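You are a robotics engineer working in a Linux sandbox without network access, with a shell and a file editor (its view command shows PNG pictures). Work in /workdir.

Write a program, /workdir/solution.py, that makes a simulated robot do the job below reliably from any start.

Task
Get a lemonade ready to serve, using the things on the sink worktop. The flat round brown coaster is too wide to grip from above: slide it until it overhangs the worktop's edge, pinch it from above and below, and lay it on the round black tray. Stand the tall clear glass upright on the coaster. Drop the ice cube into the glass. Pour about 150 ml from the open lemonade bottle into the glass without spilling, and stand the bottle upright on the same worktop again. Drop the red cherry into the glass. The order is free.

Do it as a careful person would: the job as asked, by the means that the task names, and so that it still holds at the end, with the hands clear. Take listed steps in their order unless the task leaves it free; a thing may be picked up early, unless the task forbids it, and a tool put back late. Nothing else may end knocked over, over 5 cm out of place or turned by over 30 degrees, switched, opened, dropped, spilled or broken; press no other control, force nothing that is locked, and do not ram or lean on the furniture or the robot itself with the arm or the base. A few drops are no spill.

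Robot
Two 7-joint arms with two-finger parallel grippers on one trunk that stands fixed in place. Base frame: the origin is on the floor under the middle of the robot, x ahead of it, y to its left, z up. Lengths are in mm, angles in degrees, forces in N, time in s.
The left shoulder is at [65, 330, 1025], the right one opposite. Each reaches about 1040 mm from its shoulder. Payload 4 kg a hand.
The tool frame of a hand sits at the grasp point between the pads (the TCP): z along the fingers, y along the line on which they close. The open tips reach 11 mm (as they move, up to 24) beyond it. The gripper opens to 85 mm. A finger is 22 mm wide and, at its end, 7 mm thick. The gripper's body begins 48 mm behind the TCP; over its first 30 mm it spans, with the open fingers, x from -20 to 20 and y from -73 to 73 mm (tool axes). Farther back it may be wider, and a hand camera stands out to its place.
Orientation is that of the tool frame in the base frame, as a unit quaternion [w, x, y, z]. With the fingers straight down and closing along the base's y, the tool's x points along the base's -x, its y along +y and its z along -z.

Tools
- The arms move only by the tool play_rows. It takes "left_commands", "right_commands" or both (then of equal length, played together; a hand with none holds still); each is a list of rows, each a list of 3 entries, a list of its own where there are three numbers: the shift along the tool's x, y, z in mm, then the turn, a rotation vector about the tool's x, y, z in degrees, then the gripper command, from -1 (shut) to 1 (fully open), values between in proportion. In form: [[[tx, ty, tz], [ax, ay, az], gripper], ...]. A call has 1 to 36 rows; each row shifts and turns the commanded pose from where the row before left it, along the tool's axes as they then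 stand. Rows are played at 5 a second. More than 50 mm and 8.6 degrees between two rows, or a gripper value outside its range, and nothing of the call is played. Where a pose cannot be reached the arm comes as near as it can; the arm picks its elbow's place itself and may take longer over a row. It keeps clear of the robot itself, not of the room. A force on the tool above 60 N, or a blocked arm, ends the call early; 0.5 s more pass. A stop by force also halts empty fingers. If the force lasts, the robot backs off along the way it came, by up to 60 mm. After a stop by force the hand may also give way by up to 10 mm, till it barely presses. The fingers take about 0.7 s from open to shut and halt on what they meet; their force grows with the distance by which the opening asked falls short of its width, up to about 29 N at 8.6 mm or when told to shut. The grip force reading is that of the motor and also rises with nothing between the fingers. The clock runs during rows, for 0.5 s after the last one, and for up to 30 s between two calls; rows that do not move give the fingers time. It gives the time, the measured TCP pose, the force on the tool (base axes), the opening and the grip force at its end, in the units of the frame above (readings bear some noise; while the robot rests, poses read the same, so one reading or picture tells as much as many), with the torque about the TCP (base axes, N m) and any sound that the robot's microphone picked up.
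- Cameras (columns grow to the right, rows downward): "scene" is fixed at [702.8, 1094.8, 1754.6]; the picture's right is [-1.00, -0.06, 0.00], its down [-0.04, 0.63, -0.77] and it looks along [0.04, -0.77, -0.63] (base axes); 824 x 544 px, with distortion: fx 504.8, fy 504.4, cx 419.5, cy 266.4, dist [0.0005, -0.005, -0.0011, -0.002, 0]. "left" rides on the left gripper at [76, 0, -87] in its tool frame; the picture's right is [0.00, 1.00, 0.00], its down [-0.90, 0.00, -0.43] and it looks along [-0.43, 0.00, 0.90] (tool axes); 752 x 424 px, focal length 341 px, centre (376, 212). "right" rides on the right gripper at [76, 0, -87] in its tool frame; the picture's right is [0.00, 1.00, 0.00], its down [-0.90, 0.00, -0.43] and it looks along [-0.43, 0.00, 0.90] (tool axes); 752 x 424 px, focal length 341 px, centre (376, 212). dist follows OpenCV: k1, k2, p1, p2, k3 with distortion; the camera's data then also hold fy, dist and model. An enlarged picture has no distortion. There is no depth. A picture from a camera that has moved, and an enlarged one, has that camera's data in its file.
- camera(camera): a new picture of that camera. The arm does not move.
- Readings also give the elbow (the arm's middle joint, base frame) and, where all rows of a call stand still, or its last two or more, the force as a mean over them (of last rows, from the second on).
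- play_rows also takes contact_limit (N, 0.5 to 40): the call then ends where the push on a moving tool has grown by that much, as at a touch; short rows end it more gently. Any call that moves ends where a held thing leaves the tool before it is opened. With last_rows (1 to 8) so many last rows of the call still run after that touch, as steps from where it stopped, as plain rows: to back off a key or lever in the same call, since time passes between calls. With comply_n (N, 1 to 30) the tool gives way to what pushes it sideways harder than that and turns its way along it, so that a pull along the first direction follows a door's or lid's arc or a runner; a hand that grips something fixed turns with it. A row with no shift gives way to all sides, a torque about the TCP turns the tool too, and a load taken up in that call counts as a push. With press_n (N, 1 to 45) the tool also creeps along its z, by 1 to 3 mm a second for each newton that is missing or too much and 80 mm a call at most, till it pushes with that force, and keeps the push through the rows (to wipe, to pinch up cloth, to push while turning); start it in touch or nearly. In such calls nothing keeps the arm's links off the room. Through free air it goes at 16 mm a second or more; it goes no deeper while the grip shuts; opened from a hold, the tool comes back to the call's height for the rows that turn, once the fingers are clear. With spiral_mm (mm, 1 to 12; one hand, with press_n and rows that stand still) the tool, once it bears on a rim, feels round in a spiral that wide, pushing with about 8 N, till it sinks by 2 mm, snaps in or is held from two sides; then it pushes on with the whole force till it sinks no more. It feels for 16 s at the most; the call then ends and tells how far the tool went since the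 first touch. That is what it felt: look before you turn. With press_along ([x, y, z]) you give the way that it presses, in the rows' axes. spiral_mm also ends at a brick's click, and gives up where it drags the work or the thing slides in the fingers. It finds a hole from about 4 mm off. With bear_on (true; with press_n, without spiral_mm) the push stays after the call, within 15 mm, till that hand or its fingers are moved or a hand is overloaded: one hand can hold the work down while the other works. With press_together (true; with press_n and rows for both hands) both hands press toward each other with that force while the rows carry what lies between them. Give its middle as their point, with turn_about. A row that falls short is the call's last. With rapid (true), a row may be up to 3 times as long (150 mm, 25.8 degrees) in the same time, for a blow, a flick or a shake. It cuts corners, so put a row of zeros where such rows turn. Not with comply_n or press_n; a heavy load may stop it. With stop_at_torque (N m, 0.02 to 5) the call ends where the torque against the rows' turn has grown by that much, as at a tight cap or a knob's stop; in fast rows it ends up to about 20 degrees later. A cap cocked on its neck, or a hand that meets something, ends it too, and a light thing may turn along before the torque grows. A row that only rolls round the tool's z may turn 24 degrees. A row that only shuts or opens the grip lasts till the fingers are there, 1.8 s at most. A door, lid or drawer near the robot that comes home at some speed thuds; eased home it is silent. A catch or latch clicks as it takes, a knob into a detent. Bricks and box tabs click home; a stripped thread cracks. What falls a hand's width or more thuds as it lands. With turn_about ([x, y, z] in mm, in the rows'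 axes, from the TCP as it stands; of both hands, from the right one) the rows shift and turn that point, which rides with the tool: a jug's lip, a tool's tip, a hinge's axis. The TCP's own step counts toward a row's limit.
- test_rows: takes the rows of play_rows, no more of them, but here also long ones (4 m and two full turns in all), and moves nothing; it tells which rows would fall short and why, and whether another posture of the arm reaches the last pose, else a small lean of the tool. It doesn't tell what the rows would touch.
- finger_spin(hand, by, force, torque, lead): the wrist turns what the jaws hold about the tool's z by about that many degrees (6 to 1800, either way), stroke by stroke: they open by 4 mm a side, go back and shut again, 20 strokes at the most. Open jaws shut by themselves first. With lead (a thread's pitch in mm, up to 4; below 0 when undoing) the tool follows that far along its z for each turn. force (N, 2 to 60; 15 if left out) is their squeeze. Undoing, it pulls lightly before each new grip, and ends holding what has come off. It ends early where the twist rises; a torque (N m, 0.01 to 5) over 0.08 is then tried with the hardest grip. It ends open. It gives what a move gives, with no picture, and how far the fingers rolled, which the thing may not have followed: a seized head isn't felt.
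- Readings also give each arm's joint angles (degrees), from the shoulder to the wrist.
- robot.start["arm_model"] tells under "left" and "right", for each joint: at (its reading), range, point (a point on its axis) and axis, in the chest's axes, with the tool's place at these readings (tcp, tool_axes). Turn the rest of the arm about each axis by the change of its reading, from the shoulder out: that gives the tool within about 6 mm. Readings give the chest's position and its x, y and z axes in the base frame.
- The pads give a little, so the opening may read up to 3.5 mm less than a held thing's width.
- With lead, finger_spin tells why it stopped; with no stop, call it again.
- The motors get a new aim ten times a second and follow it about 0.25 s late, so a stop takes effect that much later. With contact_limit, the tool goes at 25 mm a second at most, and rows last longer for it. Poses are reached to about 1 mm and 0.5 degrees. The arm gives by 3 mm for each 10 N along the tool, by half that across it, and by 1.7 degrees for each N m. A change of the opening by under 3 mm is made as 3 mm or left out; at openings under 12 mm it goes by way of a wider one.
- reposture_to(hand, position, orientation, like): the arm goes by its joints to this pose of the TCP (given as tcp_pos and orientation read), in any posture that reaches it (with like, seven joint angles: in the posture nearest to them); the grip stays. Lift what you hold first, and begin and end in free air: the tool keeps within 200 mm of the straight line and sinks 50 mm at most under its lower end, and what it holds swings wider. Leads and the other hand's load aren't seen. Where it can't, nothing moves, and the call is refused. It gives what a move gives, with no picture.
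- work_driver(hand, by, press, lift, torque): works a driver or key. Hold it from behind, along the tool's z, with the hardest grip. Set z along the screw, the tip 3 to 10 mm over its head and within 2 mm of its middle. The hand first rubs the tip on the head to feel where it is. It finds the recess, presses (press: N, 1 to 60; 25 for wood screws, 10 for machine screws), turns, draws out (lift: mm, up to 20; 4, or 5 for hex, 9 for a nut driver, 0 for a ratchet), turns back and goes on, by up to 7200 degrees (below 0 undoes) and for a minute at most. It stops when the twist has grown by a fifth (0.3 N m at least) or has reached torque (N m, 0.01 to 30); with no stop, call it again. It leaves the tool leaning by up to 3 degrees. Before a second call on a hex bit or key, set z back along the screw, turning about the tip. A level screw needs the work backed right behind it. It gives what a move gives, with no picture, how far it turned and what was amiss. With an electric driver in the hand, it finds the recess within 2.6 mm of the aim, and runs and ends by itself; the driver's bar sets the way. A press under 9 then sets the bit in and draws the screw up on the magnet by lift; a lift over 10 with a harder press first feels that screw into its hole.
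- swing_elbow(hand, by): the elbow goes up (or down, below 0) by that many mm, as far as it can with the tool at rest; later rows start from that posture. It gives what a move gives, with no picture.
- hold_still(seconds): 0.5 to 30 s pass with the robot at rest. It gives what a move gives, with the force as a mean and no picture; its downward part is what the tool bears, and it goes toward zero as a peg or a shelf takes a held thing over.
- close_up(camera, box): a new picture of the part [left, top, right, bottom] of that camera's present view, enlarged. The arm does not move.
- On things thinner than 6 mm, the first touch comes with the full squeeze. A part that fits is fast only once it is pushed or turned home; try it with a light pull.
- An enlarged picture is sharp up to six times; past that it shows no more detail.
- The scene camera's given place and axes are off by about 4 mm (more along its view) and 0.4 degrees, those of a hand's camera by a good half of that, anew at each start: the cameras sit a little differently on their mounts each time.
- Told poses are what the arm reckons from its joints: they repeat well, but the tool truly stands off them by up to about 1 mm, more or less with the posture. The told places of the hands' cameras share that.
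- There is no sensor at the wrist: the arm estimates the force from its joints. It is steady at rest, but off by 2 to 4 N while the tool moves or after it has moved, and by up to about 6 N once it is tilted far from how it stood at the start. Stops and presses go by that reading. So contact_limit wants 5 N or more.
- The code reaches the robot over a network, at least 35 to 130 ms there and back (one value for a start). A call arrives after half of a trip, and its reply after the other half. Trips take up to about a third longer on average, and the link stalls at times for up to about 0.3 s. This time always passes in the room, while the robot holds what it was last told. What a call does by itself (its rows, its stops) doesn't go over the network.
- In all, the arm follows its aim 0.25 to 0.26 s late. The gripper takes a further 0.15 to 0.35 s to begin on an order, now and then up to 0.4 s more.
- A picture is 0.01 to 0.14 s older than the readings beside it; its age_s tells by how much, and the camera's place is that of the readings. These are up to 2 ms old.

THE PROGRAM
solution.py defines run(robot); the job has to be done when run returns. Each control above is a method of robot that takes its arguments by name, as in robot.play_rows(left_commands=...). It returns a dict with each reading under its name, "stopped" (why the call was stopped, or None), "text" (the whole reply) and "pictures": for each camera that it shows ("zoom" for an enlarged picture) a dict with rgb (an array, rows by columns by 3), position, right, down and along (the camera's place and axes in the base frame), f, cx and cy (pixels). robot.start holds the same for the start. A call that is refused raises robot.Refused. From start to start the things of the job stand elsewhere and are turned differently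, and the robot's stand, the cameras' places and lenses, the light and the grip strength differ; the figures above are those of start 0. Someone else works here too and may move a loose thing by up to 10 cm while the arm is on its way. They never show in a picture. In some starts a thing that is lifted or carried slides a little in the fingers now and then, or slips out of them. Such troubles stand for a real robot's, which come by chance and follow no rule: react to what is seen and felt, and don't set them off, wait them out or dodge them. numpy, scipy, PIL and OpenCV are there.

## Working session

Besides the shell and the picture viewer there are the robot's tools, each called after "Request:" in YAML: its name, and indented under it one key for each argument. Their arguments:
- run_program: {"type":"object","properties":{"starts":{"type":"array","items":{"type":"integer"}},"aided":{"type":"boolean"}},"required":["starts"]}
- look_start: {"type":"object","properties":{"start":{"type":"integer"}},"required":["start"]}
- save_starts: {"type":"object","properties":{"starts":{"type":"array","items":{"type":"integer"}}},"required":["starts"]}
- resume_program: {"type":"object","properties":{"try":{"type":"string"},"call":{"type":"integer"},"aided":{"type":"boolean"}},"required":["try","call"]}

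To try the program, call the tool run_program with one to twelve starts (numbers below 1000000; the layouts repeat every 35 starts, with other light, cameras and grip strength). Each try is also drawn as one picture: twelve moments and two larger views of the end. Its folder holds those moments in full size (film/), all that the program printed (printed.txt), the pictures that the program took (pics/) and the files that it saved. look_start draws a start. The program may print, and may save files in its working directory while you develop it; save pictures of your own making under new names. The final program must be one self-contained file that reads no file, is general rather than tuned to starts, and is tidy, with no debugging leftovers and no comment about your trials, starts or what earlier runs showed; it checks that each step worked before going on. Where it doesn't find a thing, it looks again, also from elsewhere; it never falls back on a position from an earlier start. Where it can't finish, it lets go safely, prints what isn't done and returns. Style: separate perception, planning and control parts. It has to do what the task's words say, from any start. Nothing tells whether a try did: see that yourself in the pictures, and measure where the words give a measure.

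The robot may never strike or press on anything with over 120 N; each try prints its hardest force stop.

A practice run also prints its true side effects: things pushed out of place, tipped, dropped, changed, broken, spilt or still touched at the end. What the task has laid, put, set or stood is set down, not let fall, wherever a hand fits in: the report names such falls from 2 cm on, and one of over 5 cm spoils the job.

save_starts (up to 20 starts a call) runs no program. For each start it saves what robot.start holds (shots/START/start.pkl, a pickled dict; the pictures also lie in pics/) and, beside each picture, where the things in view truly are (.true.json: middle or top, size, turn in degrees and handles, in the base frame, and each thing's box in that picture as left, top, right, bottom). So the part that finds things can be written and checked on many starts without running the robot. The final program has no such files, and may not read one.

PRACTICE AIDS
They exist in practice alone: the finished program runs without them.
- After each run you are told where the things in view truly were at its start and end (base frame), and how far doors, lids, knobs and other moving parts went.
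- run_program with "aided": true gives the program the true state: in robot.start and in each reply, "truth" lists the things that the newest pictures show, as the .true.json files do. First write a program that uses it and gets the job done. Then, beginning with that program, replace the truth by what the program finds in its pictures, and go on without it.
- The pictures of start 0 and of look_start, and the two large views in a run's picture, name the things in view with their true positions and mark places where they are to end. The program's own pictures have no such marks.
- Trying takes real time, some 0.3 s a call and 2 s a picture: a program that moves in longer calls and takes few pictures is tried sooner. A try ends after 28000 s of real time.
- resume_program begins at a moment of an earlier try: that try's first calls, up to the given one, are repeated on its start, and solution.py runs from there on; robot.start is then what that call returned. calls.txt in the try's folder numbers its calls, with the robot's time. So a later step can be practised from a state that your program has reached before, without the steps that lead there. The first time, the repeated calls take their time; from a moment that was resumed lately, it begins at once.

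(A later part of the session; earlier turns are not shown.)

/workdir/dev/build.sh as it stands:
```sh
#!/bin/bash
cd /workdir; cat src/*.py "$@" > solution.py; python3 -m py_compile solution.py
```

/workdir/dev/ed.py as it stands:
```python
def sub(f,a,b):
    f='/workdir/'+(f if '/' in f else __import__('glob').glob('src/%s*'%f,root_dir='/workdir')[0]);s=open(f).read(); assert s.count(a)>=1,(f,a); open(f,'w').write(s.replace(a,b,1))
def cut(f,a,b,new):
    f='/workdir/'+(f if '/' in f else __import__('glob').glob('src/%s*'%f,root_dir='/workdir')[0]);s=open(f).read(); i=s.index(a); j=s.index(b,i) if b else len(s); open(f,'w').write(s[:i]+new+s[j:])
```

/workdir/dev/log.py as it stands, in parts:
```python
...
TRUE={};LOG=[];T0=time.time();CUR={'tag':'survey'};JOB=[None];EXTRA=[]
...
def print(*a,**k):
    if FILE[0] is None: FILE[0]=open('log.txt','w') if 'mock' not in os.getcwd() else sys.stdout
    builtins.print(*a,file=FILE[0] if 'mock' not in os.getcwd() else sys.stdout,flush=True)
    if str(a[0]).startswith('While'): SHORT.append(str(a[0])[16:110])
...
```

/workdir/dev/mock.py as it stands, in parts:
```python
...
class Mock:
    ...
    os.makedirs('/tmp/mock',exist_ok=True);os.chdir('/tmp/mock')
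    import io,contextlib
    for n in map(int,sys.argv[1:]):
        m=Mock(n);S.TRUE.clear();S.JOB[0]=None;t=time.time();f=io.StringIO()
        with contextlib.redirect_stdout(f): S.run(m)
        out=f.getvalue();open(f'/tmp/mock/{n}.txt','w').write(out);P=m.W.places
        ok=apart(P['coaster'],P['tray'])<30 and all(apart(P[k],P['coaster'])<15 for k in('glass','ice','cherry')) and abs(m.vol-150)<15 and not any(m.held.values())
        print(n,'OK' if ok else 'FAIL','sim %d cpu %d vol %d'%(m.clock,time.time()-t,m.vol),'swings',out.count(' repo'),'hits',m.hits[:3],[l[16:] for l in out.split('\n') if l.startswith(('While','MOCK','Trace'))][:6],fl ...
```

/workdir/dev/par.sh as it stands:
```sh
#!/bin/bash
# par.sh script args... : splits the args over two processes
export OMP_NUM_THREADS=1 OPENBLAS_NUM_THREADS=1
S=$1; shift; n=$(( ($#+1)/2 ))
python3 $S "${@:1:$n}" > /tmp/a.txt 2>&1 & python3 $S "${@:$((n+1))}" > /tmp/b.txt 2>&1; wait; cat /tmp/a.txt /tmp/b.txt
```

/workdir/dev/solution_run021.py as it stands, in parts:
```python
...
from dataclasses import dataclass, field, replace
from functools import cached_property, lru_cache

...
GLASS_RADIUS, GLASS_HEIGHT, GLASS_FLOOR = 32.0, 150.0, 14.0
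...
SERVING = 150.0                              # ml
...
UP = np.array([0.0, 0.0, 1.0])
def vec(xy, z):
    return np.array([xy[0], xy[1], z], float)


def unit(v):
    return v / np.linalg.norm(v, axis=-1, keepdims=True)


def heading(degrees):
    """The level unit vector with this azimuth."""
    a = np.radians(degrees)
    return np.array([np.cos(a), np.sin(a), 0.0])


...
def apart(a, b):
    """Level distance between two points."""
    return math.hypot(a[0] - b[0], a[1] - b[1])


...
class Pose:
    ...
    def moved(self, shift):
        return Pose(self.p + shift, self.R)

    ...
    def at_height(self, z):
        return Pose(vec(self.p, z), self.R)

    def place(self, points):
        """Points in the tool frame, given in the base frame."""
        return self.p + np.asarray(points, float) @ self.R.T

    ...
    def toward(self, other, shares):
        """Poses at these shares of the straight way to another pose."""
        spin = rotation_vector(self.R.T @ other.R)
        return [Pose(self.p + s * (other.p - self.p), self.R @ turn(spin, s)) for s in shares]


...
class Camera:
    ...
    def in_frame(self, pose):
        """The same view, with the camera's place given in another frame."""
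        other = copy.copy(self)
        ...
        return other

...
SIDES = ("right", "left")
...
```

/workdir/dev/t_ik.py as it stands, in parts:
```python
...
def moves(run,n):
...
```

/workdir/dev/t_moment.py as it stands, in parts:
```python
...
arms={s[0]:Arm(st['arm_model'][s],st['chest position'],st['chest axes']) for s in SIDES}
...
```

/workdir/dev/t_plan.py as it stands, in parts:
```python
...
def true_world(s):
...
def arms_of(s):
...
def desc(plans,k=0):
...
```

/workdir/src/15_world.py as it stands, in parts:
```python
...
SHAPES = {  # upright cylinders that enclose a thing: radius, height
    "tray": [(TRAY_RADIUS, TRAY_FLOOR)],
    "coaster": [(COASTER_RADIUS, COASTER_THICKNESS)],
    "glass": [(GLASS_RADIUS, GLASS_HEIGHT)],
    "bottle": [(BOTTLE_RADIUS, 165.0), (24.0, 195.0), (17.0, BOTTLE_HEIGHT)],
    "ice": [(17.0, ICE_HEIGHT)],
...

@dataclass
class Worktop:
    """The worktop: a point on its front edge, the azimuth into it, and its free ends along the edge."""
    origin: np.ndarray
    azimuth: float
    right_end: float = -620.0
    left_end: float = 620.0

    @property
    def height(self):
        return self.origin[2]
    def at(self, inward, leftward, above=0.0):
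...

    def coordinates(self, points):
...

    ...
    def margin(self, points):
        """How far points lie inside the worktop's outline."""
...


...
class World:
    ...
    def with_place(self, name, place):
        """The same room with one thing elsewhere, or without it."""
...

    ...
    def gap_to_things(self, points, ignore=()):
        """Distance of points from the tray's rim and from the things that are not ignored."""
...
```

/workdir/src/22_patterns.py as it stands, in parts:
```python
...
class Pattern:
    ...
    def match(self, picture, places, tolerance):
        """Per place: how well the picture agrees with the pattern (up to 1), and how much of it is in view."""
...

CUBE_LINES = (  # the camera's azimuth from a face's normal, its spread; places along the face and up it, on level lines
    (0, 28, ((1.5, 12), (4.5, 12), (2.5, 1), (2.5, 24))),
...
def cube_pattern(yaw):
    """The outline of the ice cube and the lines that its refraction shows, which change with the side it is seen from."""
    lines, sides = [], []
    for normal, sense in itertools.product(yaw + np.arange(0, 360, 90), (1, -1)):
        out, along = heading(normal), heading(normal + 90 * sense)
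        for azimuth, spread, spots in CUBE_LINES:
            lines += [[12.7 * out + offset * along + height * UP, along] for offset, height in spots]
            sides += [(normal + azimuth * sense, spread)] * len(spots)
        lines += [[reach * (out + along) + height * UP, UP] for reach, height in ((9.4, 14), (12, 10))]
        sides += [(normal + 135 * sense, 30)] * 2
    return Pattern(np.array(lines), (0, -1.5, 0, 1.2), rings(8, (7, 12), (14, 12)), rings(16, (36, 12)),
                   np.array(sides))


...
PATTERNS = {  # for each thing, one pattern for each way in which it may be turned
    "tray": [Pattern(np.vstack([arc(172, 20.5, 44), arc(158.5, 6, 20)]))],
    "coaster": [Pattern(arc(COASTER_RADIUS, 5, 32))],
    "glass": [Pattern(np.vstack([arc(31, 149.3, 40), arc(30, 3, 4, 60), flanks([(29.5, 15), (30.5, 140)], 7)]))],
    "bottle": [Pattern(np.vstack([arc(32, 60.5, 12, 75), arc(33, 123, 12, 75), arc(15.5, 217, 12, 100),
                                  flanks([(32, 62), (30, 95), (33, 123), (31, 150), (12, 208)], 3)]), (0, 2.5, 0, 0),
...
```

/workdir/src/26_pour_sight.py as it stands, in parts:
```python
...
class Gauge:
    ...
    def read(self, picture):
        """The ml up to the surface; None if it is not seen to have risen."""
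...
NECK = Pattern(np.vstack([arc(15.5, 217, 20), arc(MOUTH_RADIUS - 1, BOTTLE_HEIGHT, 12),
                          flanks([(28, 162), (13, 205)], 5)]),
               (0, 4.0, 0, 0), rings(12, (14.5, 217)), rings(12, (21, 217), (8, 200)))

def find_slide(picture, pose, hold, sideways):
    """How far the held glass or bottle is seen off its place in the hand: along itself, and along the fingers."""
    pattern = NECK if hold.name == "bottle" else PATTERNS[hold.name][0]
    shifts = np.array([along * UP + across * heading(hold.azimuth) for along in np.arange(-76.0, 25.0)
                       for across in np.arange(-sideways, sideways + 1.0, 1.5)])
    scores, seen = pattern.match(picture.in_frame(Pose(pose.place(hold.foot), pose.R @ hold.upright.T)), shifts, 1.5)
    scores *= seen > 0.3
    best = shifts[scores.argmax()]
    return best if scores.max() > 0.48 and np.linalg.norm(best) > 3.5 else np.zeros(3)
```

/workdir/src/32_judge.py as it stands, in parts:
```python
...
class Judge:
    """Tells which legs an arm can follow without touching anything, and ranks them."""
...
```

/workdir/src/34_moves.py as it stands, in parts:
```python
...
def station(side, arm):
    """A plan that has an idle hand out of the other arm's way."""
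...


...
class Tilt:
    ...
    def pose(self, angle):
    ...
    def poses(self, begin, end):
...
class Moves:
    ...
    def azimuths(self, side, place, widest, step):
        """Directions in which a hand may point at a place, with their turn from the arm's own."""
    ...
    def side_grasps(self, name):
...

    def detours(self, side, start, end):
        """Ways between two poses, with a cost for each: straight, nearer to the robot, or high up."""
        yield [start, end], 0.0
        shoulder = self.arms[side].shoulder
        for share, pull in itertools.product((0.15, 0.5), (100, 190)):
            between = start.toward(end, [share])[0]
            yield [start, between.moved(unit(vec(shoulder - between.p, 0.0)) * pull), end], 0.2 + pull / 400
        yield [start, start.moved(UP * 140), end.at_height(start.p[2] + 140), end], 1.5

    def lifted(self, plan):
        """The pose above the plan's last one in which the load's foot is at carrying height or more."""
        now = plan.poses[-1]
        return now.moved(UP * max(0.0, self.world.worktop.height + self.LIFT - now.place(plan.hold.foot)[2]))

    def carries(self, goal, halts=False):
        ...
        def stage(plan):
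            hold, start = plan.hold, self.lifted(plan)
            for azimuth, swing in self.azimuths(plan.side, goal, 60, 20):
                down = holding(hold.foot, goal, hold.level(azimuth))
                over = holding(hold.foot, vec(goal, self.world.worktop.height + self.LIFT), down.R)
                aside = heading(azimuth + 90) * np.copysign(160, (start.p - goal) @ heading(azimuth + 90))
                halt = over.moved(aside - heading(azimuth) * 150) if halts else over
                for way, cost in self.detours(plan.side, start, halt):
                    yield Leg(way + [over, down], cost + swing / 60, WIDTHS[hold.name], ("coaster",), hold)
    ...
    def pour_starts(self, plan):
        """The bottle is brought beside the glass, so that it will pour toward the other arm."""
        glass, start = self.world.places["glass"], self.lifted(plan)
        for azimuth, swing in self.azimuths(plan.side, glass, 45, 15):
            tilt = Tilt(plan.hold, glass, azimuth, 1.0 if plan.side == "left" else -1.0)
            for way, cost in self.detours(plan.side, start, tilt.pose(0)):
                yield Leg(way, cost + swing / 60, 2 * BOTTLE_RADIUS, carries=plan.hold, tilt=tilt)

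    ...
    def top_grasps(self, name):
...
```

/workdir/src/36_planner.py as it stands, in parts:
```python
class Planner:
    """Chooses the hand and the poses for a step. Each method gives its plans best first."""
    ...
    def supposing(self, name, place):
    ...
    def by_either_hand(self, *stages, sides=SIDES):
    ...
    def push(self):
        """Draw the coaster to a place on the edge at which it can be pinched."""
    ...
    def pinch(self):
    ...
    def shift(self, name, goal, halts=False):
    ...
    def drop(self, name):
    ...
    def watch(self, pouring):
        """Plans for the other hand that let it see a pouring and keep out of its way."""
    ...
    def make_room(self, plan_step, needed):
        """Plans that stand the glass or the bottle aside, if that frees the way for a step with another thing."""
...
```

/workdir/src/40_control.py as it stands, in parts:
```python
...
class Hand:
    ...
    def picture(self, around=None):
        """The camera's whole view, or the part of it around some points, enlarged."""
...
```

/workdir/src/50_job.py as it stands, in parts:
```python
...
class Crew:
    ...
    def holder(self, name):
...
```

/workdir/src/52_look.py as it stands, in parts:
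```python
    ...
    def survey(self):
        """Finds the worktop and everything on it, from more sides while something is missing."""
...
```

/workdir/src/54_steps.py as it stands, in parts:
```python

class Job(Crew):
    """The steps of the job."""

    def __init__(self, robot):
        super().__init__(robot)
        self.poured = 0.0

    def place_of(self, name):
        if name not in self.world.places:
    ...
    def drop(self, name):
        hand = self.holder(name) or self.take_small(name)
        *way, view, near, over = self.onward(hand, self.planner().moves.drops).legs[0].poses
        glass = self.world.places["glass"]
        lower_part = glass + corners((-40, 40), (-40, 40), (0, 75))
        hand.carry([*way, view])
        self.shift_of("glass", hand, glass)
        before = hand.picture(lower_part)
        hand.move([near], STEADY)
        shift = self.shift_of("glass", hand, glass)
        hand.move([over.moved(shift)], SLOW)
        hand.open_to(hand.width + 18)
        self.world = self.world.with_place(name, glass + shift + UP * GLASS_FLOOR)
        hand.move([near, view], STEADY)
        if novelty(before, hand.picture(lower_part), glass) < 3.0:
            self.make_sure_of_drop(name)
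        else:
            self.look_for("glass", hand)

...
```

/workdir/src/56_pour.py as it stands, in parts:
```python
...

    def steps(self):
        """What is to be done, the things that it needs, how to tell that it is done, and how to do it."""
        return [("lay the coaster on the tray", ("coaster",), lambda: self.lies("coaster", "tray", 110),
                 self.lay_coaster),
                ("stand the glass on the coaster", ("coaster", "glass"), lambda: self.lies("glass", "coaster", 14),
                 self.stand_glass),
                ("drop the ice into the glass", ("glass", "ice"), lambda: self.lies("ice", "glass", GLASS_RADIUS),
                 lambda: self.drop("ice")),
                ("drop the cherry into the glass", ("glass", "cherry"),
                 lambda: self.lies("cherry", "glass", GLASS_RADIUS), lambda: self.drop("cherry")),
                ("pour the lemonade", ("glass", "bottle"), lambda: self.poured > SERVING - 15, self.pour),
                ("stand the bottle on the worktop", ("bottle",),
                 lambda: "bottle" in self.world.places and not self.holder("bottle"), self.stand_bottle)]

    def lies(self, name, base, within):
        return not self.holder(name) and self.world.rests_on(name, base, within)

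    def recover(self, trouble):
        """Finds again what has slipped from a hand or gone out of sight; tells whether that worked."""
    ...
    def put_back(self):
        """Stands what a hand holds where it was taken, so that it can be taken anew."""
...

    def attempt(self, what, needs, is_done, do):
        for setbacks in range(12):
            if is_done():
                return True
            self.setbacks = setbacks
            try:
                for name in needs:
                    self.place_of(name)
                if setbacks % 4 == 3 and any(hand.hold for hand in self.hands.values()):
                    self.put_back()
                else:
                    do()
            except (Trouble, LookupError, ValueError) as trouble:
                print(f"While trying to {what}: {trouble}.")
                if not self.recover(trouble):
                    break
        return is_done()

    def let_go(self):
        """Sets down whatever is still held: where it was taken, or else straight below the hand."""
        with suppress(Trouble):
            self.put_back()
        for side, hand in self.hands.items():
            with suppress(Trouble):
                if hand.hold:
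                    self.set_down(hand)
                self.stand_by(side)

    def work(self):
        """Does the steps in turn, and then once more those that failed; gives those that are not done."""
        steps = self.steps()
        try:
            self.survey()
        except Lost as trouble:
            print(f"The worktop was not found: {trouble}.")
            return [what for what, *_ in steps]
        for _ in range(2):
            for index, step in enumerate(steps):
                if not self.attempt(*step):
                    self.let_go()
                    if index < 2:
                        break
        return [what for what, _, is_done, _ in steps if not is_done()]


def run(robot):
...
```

```bash
cd /workdir && python3 - <<'E'
import sys;sys.path.insert(0,'dev')
from ed import *
sub('26','''

def find_slide''','''
HELD = {"glass": PATTERNS["glass"][0], "bottle": NECK}


def find_slide''')
sub('26','''    pattern = NECK if hold.name == "bottle" else PATTERNS[hold.name][0]
''','''    if hold.name not in HELD:
        return np.zeros(3)
    view = picture.in_frame(Pose(pose.place(hold.foot), pose.R @ hold.upright.T))
''')
sub('26','pattern.match(picture.in_frame(Pose(pose.place(hold.foot), pose.R @ hold.upright.T)), shifts, 1.5)','HELD[hold.name].match(view, shifts, 1.5)')
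sub('22','"""The outline of the ice cube and the lines that its refraction shows, which change with the side it is seen from."""','"""The outline of the ice cube and the lines of its refraction, which differ with the side it is seen from."""')
sub('22','CUBE_LINES = (  # the camera\'s azimuth from a face\'s normal, its spread; places along the face and up it, on level lines','CUBE_LINES = (  # the camera\'s azimuth from a face\'s normal, its spread; places along and up that face, on level lines')
E
awk 'length>120{print FILENAME": "FNR}' src/*.py; grep -v " pic \| play\| repo" /tmp/mock/78.txt | head -20 | cut -c1-330; cat dev/t_plan.py
```

```text
      truth: ice [np.float64(805.0), np.float64(387.0), np.float64(922.0)] -> [np.float64(834.0), np.float64(339.0), np.float64(922.0)] tilt 0
      truth: bottle [np.float64(582.0), np.float64(434.0), np.float64(1026.0)] -> [np.float64(531.0), np.float64(410.0), np.float64(1026.0)] tilt 0
   57r  0.2   70.6 l swin  0 [739, 455, 1025] F [0, 0, 0] w 85.0 0 q [-33, 49, 2, 66, -68, 75, 110]   ['']
      inspect 198 ice [805. 388. 910.] True None [0, -1, 0]
      survey tray  [0, 0, 0]; bottle  [52, 23, 0]; coaster  [1, -1, 0]; cherry  [-1, -1, 0]; cap  [-1, 0, 0]; glass  [0, 0, 0]; ice  [0, -1, 0]; top [478.  50. 910.] 0.0 -550 655 clutter [[510.0, -160.0], [520.0, 140.0]] eyes [[0.0, 0.0, 0.0], [0.0, 0.0, 0.0]]
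      truth: coaster [np.float64(647.0), np.float64(-214.0), np.float64(913.0)] -> [np.float64(626.0), np.float64(-173.0), np.float64(913.0)] tilt 0
      truth: cherry [np.float64(560.0), np.float64(-130.0), np.float64(920.0)] -> [np.float64(542.0), np.float64(-188.0), np.float64(920.0)] tilt 0
      look 200 approach:coaster None err [1, 0, 0] MOVED coaster [-21.  42.   0.] err [1, 0, 0]
While trying to lay the coaster on the tray: the coaster or something near it is not where it was.
While trying to lay the coaster on the tray: no way was found to take the coaster.
While trying to lay the coaster on the tray: no way was found to take the coaster.
While trying to lay the coaster on the tray: no way was found to take the coaster.
While trying to lay the coaster on the tray: no way was found to take the coaster.
While trying to lay the coaster on the tray: no way was found to take the coaster.
While trying to lay the coaster on the tray: no way was found to take the coaster.
While trying to lay the coaster on the tray: no way was found to take the coaster.
While trying to lay the coaster on the tray: no way was found to take the coaster.
While trying to lay the coaster on the tray: no way was found to take the coaster.
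While trying to lay the coaster on the tray: no way was found to take the coaster.
While trying to lay the coaster on the tray: no way was found to take the coaster.
import sys,time,pickle,json; sys.path.insert(0,'/workdir')
from solution import *
def true_world(s):
    T={t['name']:t for t in json.load(open(f'/workdir/shots/{s}/pics/000_scene.true.json'))['things']}
    az=T['right sink unit worktop']['yaw']+90; tray=vec(T['round tray']['centre'],910)
    w=Worktop(tray-heading(az)*242,az,-546,627)
    names={'tray':'round tray','coaster':'coaster','glass':'tall glass','ice':'ice cube','bottle':'lemonade bottle','cherry':'cocktail cherry'}
    P={k:vec(T[v]['centre'],910) for k,v in names.items()}; P['cap']=w.at(242+130,350)
    return World(w,P,[(w.at(242+268,-160),60,270),(w.at(242+278,140),50,225)],T['ice cube']['yaw'])
def arms_of(s):
    d=pickle.load(open(f'/workdir/shots/{s}/start.pkl','rb'))
    return {k:Arm(d['arm_model'][k],d['chest position'],d['chest axes']) for k in SIDES}
def desc(plans,k=0):
    if not plans: return 'NONE'
    p=plans[0];R=p.legs[k].poses[-1].R;R2=p.poses[-1].R
    return '%s%.1f(%d,%d>%d)'%(p.side[0],p.cost,azimuth_of(R[:,2]+1e-3*R[:,0]),np.degrees(np.arcsin(-R[2,2])),azimuth_of(R2[:,2]))
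if __name__=='__main__':
  for s in map(int,sys.argv[1:]) if sys.argv[1:] else range(35):
    W=true_world(s);arms=arms_of(s);by={k:station(k,arms[k]).postures for k in SIDES}
    t=time.time();pl=Planner(arms,W,by);out=[]
    a=pl.push();out.append('push '+desc(a))
    if not a:
        r=pl.make_room(Planner.push,"coaster");out.append('room '+desc(r))
    else:
        spot=a[0].legs[1].poses[-1].place(a[0].hold.foot);out.append('pinch '+desc(pl.supposing('coaster',spot).pinch()))
    pl=pl.supposing('coaster',W.places['tray']+UP*4)
    out.append('glass '+desc(pl.shift('glass',W.places['tray']+UP*10)))
    pl=pl.supposing('glass',W.places['tray']+UP*10)
    out.append('ice '+desc(pl.drop('ice')));out.append('ch '+desc(pl.drop('cherry')))
    p=pl.pour();out.append('pour '+desc(p))
    if p:
        w=Planner(arms,pl.world,{**by,p[0].side:p[0].postures[-7:]}).by_either_hand(pl.moves.watches(p[0].legs[-1].tilt),sides=[OTHER[p[0].side]]);out.append('watch '+desc(w))
    print(s,' '.join(out),'%.0fs'%(time.time()-t),flush=True)
```

```bash
cd /workdir && grep -h "MOVED" runs/02[01]*/log.txt runs/012*/log.txt | sed 's/.*look [0-9]* //' | cut -c1-130 | grep -v "^stand:\|^drop\|draw_" | head -30; cat > dev/t_moves.py <<'E'
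import sys;sys.path.insert(0,'/workdir/dev')
from t_plan import *
name=sys.argv[1].split(':')[0]
for arg in sys.argv[1:]:
  name,s=arg.split(':');s=int(s);rng=np.random.default_rng(s+100);W=true_world(s);arms=arms_of(s);by={k:station(k,arms[k]) for k in SIDES};out=[];t=time.time()
  T=W.places['tray']
  if name!='coaster': W=W.with_place('coaster',T+UP*4)
  if name not in('coaster','glass'): W=W.with_place('glass',T+UP*10)
  if name in('cherry','bottle'): W=W.with_place('ice',None)
  if name=='bottle': W=W.with_place('cherry',None)
  for i in range(3):
    r=SHAPES[name][0][0]
    for _ in range(200):
        c=W.places[name]+heading(rng.uniform(0,360))*rng.uniform(50,100)
        if W.worktop.margin(c)>r+5 and W.gap_to_things(c,(name,))>r+10 and apart(c,T)>185+r: break
    pl=Planner(arms,W.with_place(name,c),by)
    step={'coaster':lambda p:p.pinch() or p.push(),'glass':lambda p:p.shift('glass',T+UP*10,True),'ice':lambda p:p.drop('ice'),'cherry':lambda p:p.drop('cherry'),'bottle':Planner.pour}[name]
    p=step(pl);res='%.0f'%p[0].cost if p else 'room' if pl.make_room(step,name) else 'small' if name=='coaster' and step(pl.supposing('cherry',None).supposing('ice',None)) else 'FAIL%s'%(np.round(W.worktop.coordinates(c)).tolist(),)
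    if name=='bottle' and p and not pl.watch(p[0]): res+='NOWATCH'
    out.append(res)
  print(arg,*out,'%.0fs'%(time.time()-t),end=' | ',flush=True)
E
dev/build.sh; time dev/par.sh dev/t_moves.py $(for i in $(seq 0 34); do echo coaster:$i; done)
```

```text
lay_coaster:coaster 0.89 0.33 err [-2, 1, 0] MOVED coaster [21. 13.  0.] err [-2, 1, 0]
approach:coaster 0.56 0.21 err [1, 1, 0] MOVED coaster [ 47. -34.   0.] err [1, 1, 0]
approach:cherry 0.59 0.05 err [249.0, -502.0, 910.0] MOVED cherry [-57. -14.   0.] err [249.0, -502.0, 910.0]
approach:cherry 0.73 0.06 err [661.0, -118.0, 910.0] MOVED cherry [-1. 62.  0.] err [661.0, -118.0, 910.0]
approach:coaster 0.79 0.19 err [551.0, -180.0, 910.0] MOVED coaster [ 7. 61.  0.] err [551.0, -180.0, 910.0]
pour:glass 0.63 0.27 err [11, 3, -10] MOVED cherry [-96. -87. -10.] err [8, -4, -4] MOVED glass [-96. -87. -10.] err [11, 3, -10]
approach:cherry 0.65 0.06 err [0, 0, 0] MOVED cherry [ -3. -96.   0.] err [0, 0, 0]
approach:cherry 0.72 0.04 err [1, 1, 0] MOVED cherry [-32.  63.   0.] err [1, 1, 0]
coaster:0 8 7 7 2s | coaster:1 8 7 8 3s | coaster:2 10 11 8 7s | coaster:3 7 7 7 3s | coaster:4 8 8 7 3s | coaster:5 7 10 9 4s | coaster:6 7 8 7 2s | coaster:7 7 9 7 3s | coaster:8 7 6 7 3s | coaster:9 8 7 7 2s | coaster:10 12 8 8 3s | coaster:11 8 7 8 2s | coaster:12 7 7 7 2s | coaster:13 6 6 7 2s | coaster:14 7 7 8 2s | coaster:15 8 7 9 3s | coaster:16 7 7 7 3s | coaster:17 10 10 9 7s | coaster:18 9 8 7 3s | coaster:19 8 7 8 3s | coaster:20 6 6 6 3s | coaster:21 7 9 7 4s | coaster:22 7 7 7 2s | coaster:23 8 8 9 3s | coaster:24 room 8 9 5s | coaster:25 7 8 7 2s | coaster:26 12 11 9 7s | coaster:27 room room 8 7s | coaster:28 7 7 8 2s | coaster:29 7 7 7 3s | coaster:30 8 11 9 3s | coaster:31 7 7 8 2s | coaster:32 7 7 7 2s | coaster:33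 7 7 7 3s | coaster:34 9 7 9 3s | 
real	1m0.979s
user	2m0.198s
sys	0m0.312s
```

```bash
cd /workdir && python3 - <<'E'
import sys;sys.path.insert(0,'dev')
from ed import *
cut('56','    def steps(self):','    def lies','''    def steps(self):
        """The steps in the order in which they are tried; one that cannot be done yet is taken up again later."""
        coaster = Step("lay the coaster on the tray", self.lay_coaster, ("coaster",),
                       lambda: self.lies("coaster", "tray", 110))
        glass = Step("stand the glass on the coaster", self.stand_glass, ("coaster", "glass"),
                     lambda: self.lies("glass", "coaster", 14), after=coaster)
        drops = [Step(f"drop the {name} into the glass", partial(self.drop, name), ("glass", name),
                      partial(self.lies, name, "glass", GLASS_RADIUS)) for name in ("ice", "cherry")]
        pour = Step("pour the lemonade", self.pour, ("glass", "bottle"), lambda: self.poured > SERVING - 15,
                    after=glass)
        bottle = Step("stand the bottle on the worktop", self.stand_bottle, ("bottle",),
                      lambda: "bottle" in self.world.places and not self.holder("bottle"))
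        return [coaster, glass, *drops, pour, bottle]

''')
cut('56','    def attempt','    def let_go','''    def attempt(self, step):
        """Tries a step until it is done, with a new grip now and then; tells whether it is."""
        for self.setbacks in range(12):
            if step.is_done():
                break
            try:
                for name in step.needs:
                    self.place_of(name)
                if self.setbacks % 4 == 3 and any(hand.hold for hand in self.hands.values()):
                    self.put_back()
                else:
                    step.do()
            except (Trouble, LookupError, ValueError) as trouble:
                print(f"While trying to {step.what}: {trouble}.")
                if not self.recover(trouble):
                    break
        return step.is_done()

''')
cut('56','    def work','def run','''    def work(self):
        """Does the job; gives the steps that are not done."""
        steps = self.steps()
        try:
            self.survey()
        except Lost as trouble:
            print(f"The worktop was not found: {trouble}.")
            return [step.what for step in steps]
        for step in steps * 3:
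            if (step.after is None or step.after.is_done()) and not self.attempt(step):
                self.let_go()
        return [step.what for step in steps if not step.is_done()]


''')
sub('54','''class Job(Crew):''','''@dataclass
class Step:
    what: str
    do: Callable
    needs: tuple            # things whose places must be known
    is_done: Callable
    after: "Step" = None


class Job(Crew):''')
sub('00','from functools import cached_property, lru_cache','from functools import cached_property, lru_cache, partial\nfrom typing import Callable')
sub('56','''        for self.setbacks in range(12):
            if step.is_done():
                break
''','''        for setbacks in range(12):
            if step.is_done():
                break
            self.setbacks = setbacks
''')
sub('56','if self.setbacks % 4 == 3','if setbacks % 4 == 3')
E
dev/build.sh; time dev/par.sh dev/t_moves.py $(for i in $(seq 0 34); do echo glass:$i ice:$i; done) | sed 's/ [0-9]*s |/;/g'
```

```text
glass:0 3 2 2; ice:0 3 3 3; glass:1 3 2 3; ice:1 3 4 3; glass:2 2 2 2; ice:2 3 3 3; glass:3 3 3 3; ice:3 3 3 3; glass:4 3 3 3; ice:4 4 4 3; glass:5 3 2 3; ice:5 4 3 8; glass:6 4 FAIL[528.0, -401.0] 4; ice:6 4 3 4; glass:7 3 2 3; ice:7 room 5 4; glass:8 3 4 3; ice:8 4 7 10; glass:9 2 2 3; ice:9 3 3 3; glass:10 3 3 3; ice:10 3 4 3; glass:11 2 2 2; ice:11 5 3 3; glass:12 3 3 3; ice:12 3 3 3; glass:13 4 5 2; ice:13 4 4 3; glass:14 3 2 2; ice:14 3 4 3; glass:15 3 3 3; ice:15 3 4 5; glass:16 3 4 2; ice:16 4 4 3; glass:17 3 3 3; ice:17 3 3 3; glass:18 3 2 2; ice:18 3 3 4; glass:19 2 3 3; ice:19 3 3 3; glass:20 3 3 2; ice:20 3 3 3; glass:21 3 2 3; ice:21 3 4 3; glass:22 2 2 2; ice:22 3 3 3; glass:23 3 4 4; ice:23 5 4 5; glass:24 2 2 2; ice:24 4 4 4; glass:25 3 2 3; ice:25 4 3 4; glass:26 4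 4 3; ice:26 3 3 3; glass:27 2 2 2; ice:27 5 3 3; glass:28 2 2 2; ice:28 6 4 4; glass:29 2 3 2; ice:29 6 7 6; glass:30 3 3 3; ice:30 3 3 3; glass:31 2 2 3; ice:31 3 3 4; glass:32 2 3 3; ice:32 3 3 3; glass:33 2 2 2; ice:33 6 3 3; glass:34 2 3 2; ice:34 4 4 6; 
real	6m39.003s
user	12m23.043s
sys	0m0.659s
```

```bash
cd /workdir && time dev/par.sh dev/t_moves.py $(for i in $(seq 0 34); do echo cherry:$i bottle:$i; done) | sed 's/ [0-9]*s |/;/g'
```

```text
cherry:0 4 5 7; bottle:0 4 4 4; cherry:1 5 3 5; bottle:1 4 4 4; cherry:2 5 4 5; bottle:2 FAIL[385.0, 508.0] 5 FAIL[405.0, 438.0]; cherry:3 3 3 4; bottle:3 4 4 4; cherry:4 4 3 3; bottle:4 7 7 7; cherry:5 3 3 4; bottle:5 4 4 4; cherry:6 4 4 4; bottle:6 4 4 4; cherry:7 4 4 8; bottle:7 4 4 4; cherry:8 4 5 3; bottle:8 4 4 4; cherry:9 4 3 7; bottle:9 4 4 4; cherry:10 4 3 3; bottle:10 4 5 4; cherry:11 4 4 6; bottle:11 4 4 4; cherry:12 3 3 3; bottle:12 4 4 4; cherry:13 3 4 5; bottle:13 4 4 4; cherry:14 4 4 5; bottle:14 4 4 4; cherry:15 3 5 3; bottle:15 4 3 4; cherry:16 5 4 4; bottle:16 4 4 4; cherry:17 4 3 3; bottle:17 4 4 4; cherry:18 5 4 3; bottle:18 4 4 4; cherry:19 6 4 4; bottle:19 4 4 4; cherry:20 4 6 4; bottle:20 4 4 4; cherry:21 3 4 3; bottle:21 4 4 4; cherry:22 4 4 4; bottle:22 6 4 FAIL[399.0, 198.0]; cherry:23 3 4 3; bottle:23 4 4 4; cherry:24 4 6 3; bottle:24 4 4 4; cherry:25 4 4 4; bottle:25 4 4 4; cherry:26 4 4 3; bottle:26 8 6 6; cherry:27 5 4 5; bottle:27 4 4 4; cherry:28 3 3 5; bottle:28 4 4 4; cherry:29 3 4 3; bottle:29 4 4 4; cherry:30 3 3 3; bottle:30 4 4 4; cherry:31 3 3 4; bottle:31 4 4 4; cherry:32 3 4 5; bottle:32 4 4 4; cherry:33 5 3 3; bottle:33 4 4 4; cherry:34 5 4 4; bottle:34 4 4 4; 
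real	6m49.301s
user	12m34.333s
sys	0m0.584s
```

```bash
cd /workdir && cat > dev/t_far.py <<'E'
import sys;sys.path.insert(0,'/workdir/dev')
from t_plan import *
for s,c in((2,(385,508)),(2,(405,438)),(22,(399,198))):
    W=true_world(s);arms=arms_of(s);by={k:station(k,arms[k]) for k in SIDES};T=W.places['tray']
    W=W.with_place('coaster',T+UP*4).with_place('glass',T+UP*10).with_place('ice',None).with_place('cherry',None).with_place('bottle',W.worktop.at(*c));o=[]
    for st in(33.8,34.8,36,99):
        Judge.STRENGTH=st;pl=Planner(arms,W,by);o.append((st,desc(pl.by_either_hand(pl.moves.side_grasps('bottle'))),desc(pl.pour())))
    print(s,W.places['bottle'].round(),o)
E
python3 dev/t_far.py; cat dev/t_moment.py | head -20; python3 dev/summ.py 2>/dev/null | head -5
```

```text
2 [963. 558. 910.] [(33.8, 'l2.7(14,12>14)', 'NONE'), (34.8, 'l2.7(14,12>14)', 'l5.2(14,12>-8)'), (36, 'l2.7(14,12>14)', 'l4.2(14,12>-8)'), (99, 'l2.7(14,12>14)', 'l4.2(14,12>-8)')]
2 [983. 488. 910.] [(33.8, 'l2.7(9,12>9)', 'NONE'), (34.8, 'l2.7(9,12>9)', 'l5.4(9,12>-8)'), (36, 'l2.7(9,12>9)', 'l4.2(9,12>-8)'), (99, 'l2.7(9,12>9)', 'l4.2(9,12>-8)')]
22 [977. 148. 910.] [(33.8, 'l2.7(-11,12>-11)', 'NONE'), (34.8, 'l2.7(-11,12>-11)', 'l5.4(-11,12>-15)'), (36, 'l2.7(-11,12>-11)', 'l4.2(-11,12>-15)'), (99, 'l2.7(-11,12>-11)', 'l4.2(-11,12>-15)')]
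import re,glob,pickle,sys,os
sys.path.insert(0,'/workdir');from solution import *
st=pickle.load(open('shots/0/start.pkl','rb'))
arms={s[0]:Arm(st['arm_model'][s],st['chest position'],st['chest axes']) for s in SIDES}
rows=[];F={}
for f in sorted(glob.glob('runs/0*/log.txt')+glob.glob('runs/0*/printed.txt')):
    last={}
    for l in open(f):
        m=re.search(r' ([lr]) (play|repo|hold) *\d+ \[(.*?)\] F \[(.*?)\] w (\S+) (\S+) q \[(.*?)\] ?(\w*)',l)
        if not m: continue
        s=m[1];q=np.array(eval('['+m[7]+']'),float);p=eval('['+m[3]+']');a=arms[s]
        tcp,_,j,ax=a.forward(q[None]);name=m[8] if float(m[6])>2 and m[8] in WIDTHS else ''
        lever=lambda x: abs(np.cross(x-j[0,1],-UP)@ax[0,1])
        load={'bottle':.65,'glass':.3}.get(name,0)
        M=1.96*lever(j[0,3])+2*lever(j[0,5])+(1+load)*lever(tcp[0])
        if name and p[2]>1050: F.setdefault(name,[]).append(eval('['+m[4]+']')[2])
        rise=p[2]-last.get(s,p)[2];last[s]=p
        rows.append((round(M),name,round(lever(tcp[0])),rise,f.split('/')[1],'BLOCK' if 'blocked' in l else ''))
for n in ('bottle','glass','coaster',''):
    print(n,np.median(F.get(n,[0])))
 0 co  642 -441 tr  770   50 gl  787 -449 ice  573  356 bo  766  587 ch  610 -130 [('right', [838.0, 90.0, 910.0], [1173.0, 596.0], -90.0)]
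 1 co  641 -342 tr  720   50 gl  588 -205 ice  573  474 bo  678  361 ch  560 -130 [('right', [788.0, 90.0, 910.0], [1173.0, 596.0], -90.0)]
 2 co  724 -350 tr  820   50 gl  865 -358 ice  612  431 bo  921  491 ch  660 -130 [('right', [888.0, 90.0, 910.0], [1173.0, 596.0], -90.0)]
 3 co  534 -479 tr  720  -50 gl  802 -306 ice  642  280 bo  792  380 ch  560 -230 [('right', [788.0, -10.0, 910.0], [1173.0, 596.0], -90.0)]
 4 co  182 -715 tr  544 -474 gl  445 -911 ice  427 -283 bo  908 -185 ch  304 -488 [('right', [621.0, -493.0, 910.0], [1173.0, 596.0], -135.0)]
```

```bash
cd /workdir && python3 - <<'E'
import sys;sys.path.insert(0,'dev')
from ed import *
cut('34','    def detours','    def lifted','''    def detours(self, plan, end):
        """Ways for a load, with a cost for each: straight, nearer to the robot, high up, or first drawn in."""
        start, shoulder = self.lifted(plan), self.arms[plan.side].shoulder
        yield [start, end], 0.0
        for share, pull in itertools.product((0.15, 0.5), (100, 190)):
            between = start.toward(end, [share])[0]
            yield [start, between.moved(unit(vec(shoulder - between.p, 0.0)) * pull), end], 0.2 + pull / 400
        yield [start, start.moved(UP * 140), end.at_height(start.p[2] + 140), end], 1.5
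        inward = unit(vec(shoulder - start.p, 0.0)) * 110
        yield [plan.poses[-1].moved(inward + UP * 12), start.moved(inward), end], 3.0

''')
sub('34','''            hold, start = plan.hold, self.lifted(plan)
            for azimuth, swing in self.azimuths(plan.side, goal, 60, 20):''','''            hold, start = plan.hold, plan.poses[-1]
            for azimuth, swing in self.azimuths(plan.side, goal, 60, 20):''')
sub('34','self.detours(plan.side, start, halt)','self.detours(plan, halt)')
sub('34','glass, start = self.world.places["glass"], self.lifted(plan)','glass = self.world.places["glass"]')
sub('34','self.detours(plan.side, start, tilt.pose(0))','self.detours(plan, tilt.pose(0))')
E
dev/build.sh; export OMP_NUM_THREADS=1 OPENBLAS_NUM_THREADS=1; sed -i 's/(33.8,34.8,36,99)/(33.8,)/' dev/t_far.py; python3 dev/t_far.py; time dev/par.sh dev/mock.py 78 72 74 92 96 77 | cut -c1-700
```

```text
2 [963. 558. 910.] [(33.8, 'l2.7(14,12>14)', 'l7.2(14,12>-8)')]
2 [983. 488. 910.] [(33.8, 'l2.7(9,12>9)', 'l7.3(9,12>-8)')]
22 [977. 148. 910.] [(33.8, 'l2.7(-11,12>-11)', 'l7.6(-11,12>-15)')]
Still running in the background as job /tmp/bash_jobs.1000/b941d4f095ac (pid 27811).
```

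```bash
cat /tmp/a.txt /tmp/b.txt | cut -c1-600; ps aux | grep mock.py | head; ls -lt /tmp/mock | head -5
```

```text
92 FAIL sim 443 cpu 59 vol 151 swings 13 hits [] ['lay the coaster on the tray: the coaster or something near it is not where it was.', 'lay the coaster on the tray: the right hand was stopped: thing left.', 'stand the glass on the coaster: the glass or something near it is not where it was.', ' 35', 'stand the glass on the coaster: the glass has slid in the fingers.', 'drop the ice into the glass: the left hand was stopped: thing left.']
96 OK sim 488 cpu 204 vol 150 swings 13 hits [] ['lay the coaster on the tray: the coaster or something near it is not where it was.', 'lay the coaster on the tray: the right hand was stopped: thing left.', ' 35', 'stand the glass on the coaster: the glass has slid in the fingers.', 'drop the ice into the glass: the right hand was stopped: thing left.', 'drop the cherry into the glass: the cherry or something near it is not where it was.']
77 OK sim 391 cpu 43 vol 150 swings 6 hits [] ['lay the coaster on the tray: the coaster or something near it is not where it was.', ' 33', 'stand the glass on the coaster: the glass has slid in the fingers.', 'drop the ice into the glass: the left hand was stopped: thing left.', 'drop the cherry into the glass: the cherry or something near it is not where it was.', 'drop the cherry into the glass: the right hand was stopped: thing left.']
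agent    27819  0.0  0.1   5260  4172 ?        S    10:52   0:00 /bin/bash dev/par.sh dev/mock.py 78 72 74 92 96 77
agent    27944  0.0  0.0   4320  2688 ?        S    11:02   0:00 grep mock.py
total 2172
-rw-r--r-- 1 agent agent   39397 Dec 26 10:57 77.txt
-rw-r--r-- 1 agent agent 1042463 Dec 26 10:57 log.pkl
-rw-r--r-- 1 agent agent   46795 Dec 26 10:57 96.txt
-rw-r--r-- 1 agent agent   40913 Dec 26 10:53 92.txt
```

```bash
grep "^While\|^UNDONE\|^MOCK\|truth: bot" /tmp/mock/92.txt | sed 's/np.float64//g' | cut -c1-200; tail -12 /tmp/mock/92.txt | cut -c1-200; which py-spy
```

```text
While trying to lay the coaster on the tray: the coaster or something near it is not where it was.
While trying to lay the coaster on the tray: the right hand was stopped: thing left.
While trying to stand the glass on the coaster: the glass or something near it is not where it was.
MOCK slide glass 35
While trying to stand the glass on the coaster: the glass has slid in the fingers.
While trying to drop the ice into the glass: the left hand was stopped: thing left.
While trying to drop the cherry into the glass: the cherry or something near it is not where it was.
While trying to drop the cherry into the glass: the right hand was stopped: thing left.
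      truth: bottle [(944.0), (216.0), (1026.0)] -> [(984.0), (211.0), (1026.0)] tilt 0
While trying to pour the lemonade: the bottle or something near it is not where it was.
MOCK slide bottle 15
While trying to stand the bottle on the worktop: the left hand has no way to go on.
While trying to stand the bottle on the worktop: the left hand has no way to go on.
UNDONE []
UNDONE; []; ml 152; clock 444; drop the ice into the glass: the left hand was stopped: thing left.; drop the cherry into the glass: the cherry or something near it is not where it was.; drop the cherr
   59r  0.0  435.4 l play  2 [858, 230, 1076] F [0, 0, 0] w 58 28 q [7, 39, 0, 92, 0, -30, 0] bottle[1, -2, -15] t0  ['']
   59r  0.0        pic 188 camera left level
   59r  0.0        pic 189 camera left level
   59r  0.1  440.1 l play 36 [858, 230, 1024] F [0, 0, 0] w 58 28 q [7, 44, 0, 94, 0, -37, 0] bottle[1, -2, -14] t0 touch ['']
   59r  0.0  440.4 l play 20 [858, 230, 1022] F [0, 0, 0] w 58 28 q [7, 45, 0, 95, 0, -37, 0] bottle[1, -2, -15] t0 touch ['']
   59r  0.0  441.2 l play  1 [858, 230, 1022] F [0, 0, 0] w 85.0 0 q [7, 45, 0, 95, 0, -37, 0]   ['']
   59r  0.0  443.6 l play  9 [732, 246, 1114] F [0, 0, 0] w 85.0 0 q [7, 23, 0, 115, 0, -36, 0]   ['']
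   59r  0.0        pic 190 camera left stand:bottle
   59r  0.0        pic 191 close_up left stand:bottle
      look 190 stand:bottle None err [2, 0, 0]
UNDONE []
UNDONE; []; ml 152; clock 444; drop the ice into the glass: the left hand was stopped: thing left.; drop the cherry into the glass: the cherry or something near it is not where it was.; drop the cherrwhich: no py-spy in (/usr/local/sbin:/usr/local/bin:/usr/sbin:/usr/bin:/sbin:/bin)
```

```bash
cd /workdir; kill -- -$(cat /tmp/bash_jobs.1000/b941d4f095ac/pid); python3 - <<'E'
import sys;sys.path.insert(0,'dev')
from ed import *
cut('dev/mock.py',"        m=Mock(n);S.TRUE.clear()","        ok=","""        m=Mock(n);S.TRUE.clear();S.SHORT.clear();S.JOB[0]=None;t=time.time();signal.alarm(240)
        with open(f'/tmp/mock/{n}.txt','w',1) as f,contextlib.redirect_stdout(f): S.run(m)
        out=open(f'/tmp/mock/{n}.txt').read();P=m.W.places
""")
sub('dev/mock.py',"    import io,contextlib\n","    import io,contextlib,signal\n    def late(*a): raise TimeoutError\n    signal.signal(signal.SIGALRM,late)\n")
sub('dev/mock.py',"apart(P['coaster'],P['tray'])<30","apart(P['coaster'],P['tray'])<112")
sub('dev/mock.py',"[l[16:] for l in out.split('\\n') if l.startswith(('While','MOCK','Trace'))][:6]","[l[16:].replace('or something near it is not where it was','moved') for l in out.split('\\n') if l.startswith(('While','MOCK:','Trace')) and not any(x in l for x in('thing left','has slid','not where'))][:6]")
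E
dev/par.sh dev/mock.py 78 72| cut -c1-500;  grep "^While\|^UNDONE\|^MOCK\|truth: " /tmp/mock/78.txt | sed 's/np.float64//g' | cut -c1-150 | uniq -c
```

```text
78 FAIL sim 274 cpu 240 vol 0 swings 13 hits [] ['drop the cherry into the glass: no way was found to take the cherry.', 'drop the cherry into the glass: no way was found to take the cherry.', 'drop the cherry into the glass: no way was found to take the cherry.', 'drop the cherry into the glass: no way was found to take the cherry.', 'recent call last):']
72 FAIL sim 118 cpu 240 vol 0 swings 9 hits [] ['lay the coaster on the tray: no way was found to take the coaster.', 'lay the coaster on the tray: no way was found to take the coaster.', 'lay the coaster on the tray: no way was found to take the coaster.', 'lay the coaster on the tray: no way was found to take the coaster.', 'lay the coaster on the tray: no way was found to take the coaster.', 'lay the coaster on the tray: no way was found to take the coaster.']
      1       truth: ice [(805.0), (387.0), (922.0)] -> [(834.0), (339.0), (922.0)] tilt 0
      1       truth: bottle [(582.0), (434.0), (1026.0)] -> [(531.0), (410.0), (1026.0)] tilt 0
      1       truth: coaster [(647.0), (-214.0), (913.0)] -> [(708.0), (-241.0), (913.0)] tilt 0
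      1       truth: cherry [(560.0), (-130.0), (920.0)] -> [(543.0), (-67.0), (920.0)] tilt 0
      1 While trying to lay the coaster on the tray: the coaster or something near it is not where it was.
      1       truth: glass [(959.0), (-305.0), (985.0)] -> [(886.0), (-296.0), (985.0)] tilt 0
      1       truth: coaster [(708.0), (-241.0), (913.0)] -> [(494.0), (-242.0), (913.0)] tilt 0
      1 While trying to lay the coaster on the tray: the left hand was stopped: thing left.
      1 MOCK slide glass 35
      1 While trying to stand the glass on the coaster: the glass has slid in the fingers.
      1 While trying to drop the ice into the glass: the left hand was stopped: thing left.
      1       truth: ice [(690.0), (65.0), (1094.0)] -> [(690.0), (65.0), (946.0)] tilt 0
      1 While trying to drop the cherry into the glass: the cherry or something near it is not where it was.
      1 While trying to drop the cherry into the glass: the right hand was stopped: thing left.
      4 While trying to drop the cherry into the glass: no way was found to take the cherry.
      1 UNDONE crash
      1 UNDONE; crash; ml 0; clock 275; drop the cherry into the glass: the right hand was stopped: thing left.; drop the cherry into the glass: no way was fo
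```

```bash
cd /workdir; grep -v " pic " /tmp/mock/78.txt | grep -A14 "cherry into the glass: the right hand was" | sed 's/np.float64//g; s/ q \[[^]]*\]//' | cut -c1-170; echo; grep "^While\|^UNDONE\|^MOCK\|truth: \| look " /tmp/mock/72.txt | sed 's/np.float64//g' | cut -c1-150 | uniq -c; python3 dev/summ.py | sed -n '3p;9p' | cut -c1-100
```

```text
While trying to drop the cherry into the glass: the right hand was stopped: thing left.
   51r  0.0  246.9 r play  1 [543, -70, 982] F [0, 0, 0] w 45.0 0   ['']
   52r  0.1  250.7 r play 16 [289, -658, 1270] F [0, 0, 0] w 85.0 0   ['']
   53r  0.0  256.7 l repo  0 [397, -69, 1270] F [0, 0, 0] w 85.0 0   ['']
   53r  0.0  258.5 l play  6 [397, -69, 1020] F [0, 0, 0] w 85.0 0   ['']
   54r  0.0  260.7 l play  6 [397, -69, 1270] F [0, 0, 0] w 85.0 0   ['']
   54r  0.0  266.7 l repo  0 [290, 658, 1270] F [0, 0, 0] w 85.0 0   ['']
   54r  0.0  272.7 r repo  0 [452, 65, 1270] F [0, 0, 0] w 85.0 0   ['']
   54r  0.0  274.5 r play  6 [452, 65, 1020] F [0, 0, 0] w 85.0 0   ['']
      inspect 106 cherry [544. -69. 910.] True None [-1, -2, 0]
While trying to drop the cherry into the glass: no way was found to take the cherry.
While trying to drop the cherry into the glass: no way was found to take the cherry.
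While trying to drop the cherry into the glass: no way was found to take the cherry.
While trying to drop the cherry into the glass: no way was found to take the cherry.
Traceback (most recent call last):
--
UNDONE; crash; ml 0; clock 275; drop the cherry into the glass: the right hand was stopped: thing left.; drop the cherry into the glass: no way was found to take the cher
  File "/tmp/mock_27990.py", line 73, in turn
    return cv2.Rodrigues(np.asarray(axis, float) * np.radians(degrees))[0]
           ~~~~~~~~~~~~~^^^^^^^^^^^^^^^^^^^^^^^^^^^^^^^^^^^^^^^^^^^^^^^
  File "/workdir/dev/mock.py", line 99, in late
    def late(*a): raise TimeoutError
                  ^^^^^^^^^^^^^^^^^^
TimeoutError


      1       truth: ice [(612.0), (431.0), (922.0)] -> [(672.0), (484.0), (922.0)] tilt 0
      1       truth: coaster [(724.0), (-350.0), (913.0)] -> [(698.0), (-285.0), (913.0)] tilt 0
      1       truth: glass [(865.0), (-358.0), (985.0)] -> [(913.0), (-342.0), (985.0)] tilt 0
      1       look 23 approach:coaster None err [-1, 1, 0] MOVED coaster [-25.  67.   0.] err [-1, 1, 0] MOVED glass [47. 16.  0.] err [-1, -1, 0]
      1 While trying to lay the coaster on the tray: the coaster or something near it is not where it was.
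      1       truth: cherry [(660.0), (-130.0), (920.0)] -> [(750.0), (-157.0), (920.0)] tilt 0
      1       look 25 approach:coaster None err [1, -1, 0]
      1       look 27 approach:coaster None err [0, 1, 0]
      1       look 29 approach:coaster None err [0, 1, 0]
      1       truth: coaster [(698.0), (-285.0), (913.0)] -> [(594.0), (-284.0), (913.0)] tilt 0
      1       look 31 draw_coaster_to_edge:coaster None err [1, -1, 0]
      1       look 33 approach:coaster None err [0, -1, 0]
      1 While trying to lay the coaster on the tray: the left hand was stopped: thing left.
     10 While trying to lay the coaster on the tray: no way was found to take the coaster.
      1 While trying to drop the ice into the glass: 'glass'.
      1 UNDONE crash
      1 UNDONE; crash; ml 0; clock 119; lay the coaster on the tray: no way was found to take the coaster.; lay the coaster on the tray: no way was found to t
 2 co  724 -350 tr  820   50 gl  865 -358 ice  612  431 bo  921  491 ch  660 -130 [('right', [888.0,
 8 co  647 -214 tr  720   50 gl  959 -305 ice  805  387 bo  582  434 ch  560 -130 [('right', [788.0,
```

```bash
cd /workdir; grep -v " pic " /tmp/mock/72.txt | grep -B2 -A8 "left hand was stopped: thing" | sed 's/np.float64//g; s/ q \[[^]]*\]//' | cut -c1-150 | head -14; grep -m1 "inspect.*coaster" /tmp/mock/72.txt; cat > dev/t_dbg.py <<'E'
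import sys;sys.path.insert(0,'/workdir/dev')
from t_plan import *
s=8;W=true_world(s);arms=arms_of(s);by={k:station(k,arms[k]) for k in SIDES}
W=W.with_place('coaster',np.array([690,65,914.])).with_place('glass',np.array([690,65,920.])).with_place('ice',None).with_place('bottle',np.array([531,410,910.]))
for c in((543,-67),(544,-69),(546,-72)):
    t=time.time();pl=Planner(arms,W.with_place('cherry',vec(c,910)),by);g=pl.by_either_hand(pl.moves.top_grasps('cherry'));print(c,[desc([x]) for x in g[:4]],desc(pl.drop('cherry')),time.time()-t)
E
dev/build.sh; python3 dev/t_dbg.py
```

```text
   14r  0.0  105.3 l play  4 [546, -277, 993] F [0, 0, 0] w 6 28 coaster[0, 1, 0] t0  ['']
   14r  0.0  106.8 l play 18 [626, -140, 1014] F [0, 0, 0] w 0.0 0 coaster[-9, -26, -88] t0 thing left ['']
While trying to lay the coaster on the tray: the left hand was stopped: thing left.
   14r  0.0  107.6 l play  1 [626, -140, 1014] F [0, 0, 0] w 31.0 0   ['']
   15r  0.1  110.4 l play 11 [534, -151, 1003] F [0, 0, 0] w 85.0 0   ['']
      inspect 35 coaster [ 670. -151.  910.] True None [1, 1, 0]
While trying to lay the coaster on the tray: no way was found to take the coaster.
While trying to lay the coaster on the tray: no way was found to take the coaster.
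While trying to lay the coaster on the tray: no way was found to take the coaster.
While trying to lay the coaster on the tray: no way was found to take the coaster.
While trying to lay the coaster on the tray: no way was found to take the coaster.
   15r  0.0        pic 35 camera left inspect:coaster
(543, -67) ['r2.3(28,82>28)', 'r2.3(28,82>28)', 'r2.7(48,90>48)', 'r2.7(48,90>48)'] r4.2(28,82>32) 2.346799612045288
(544, -69) ['r2.3(28,82>28)', 'r2.3(28,82>28)', 'r2.7(28,90>28)', 'r2.7(28,90>28)'] r4.2(28,82>32) 2.3335013389587402
(546, -72) ['r2.3(27,82>27)', 'r2.3(27,82>27)', 'r2.4(27,90>27)', 'r2.4(27,90>27)'] r4.2(27,82>32) 2.2916157245635986
```

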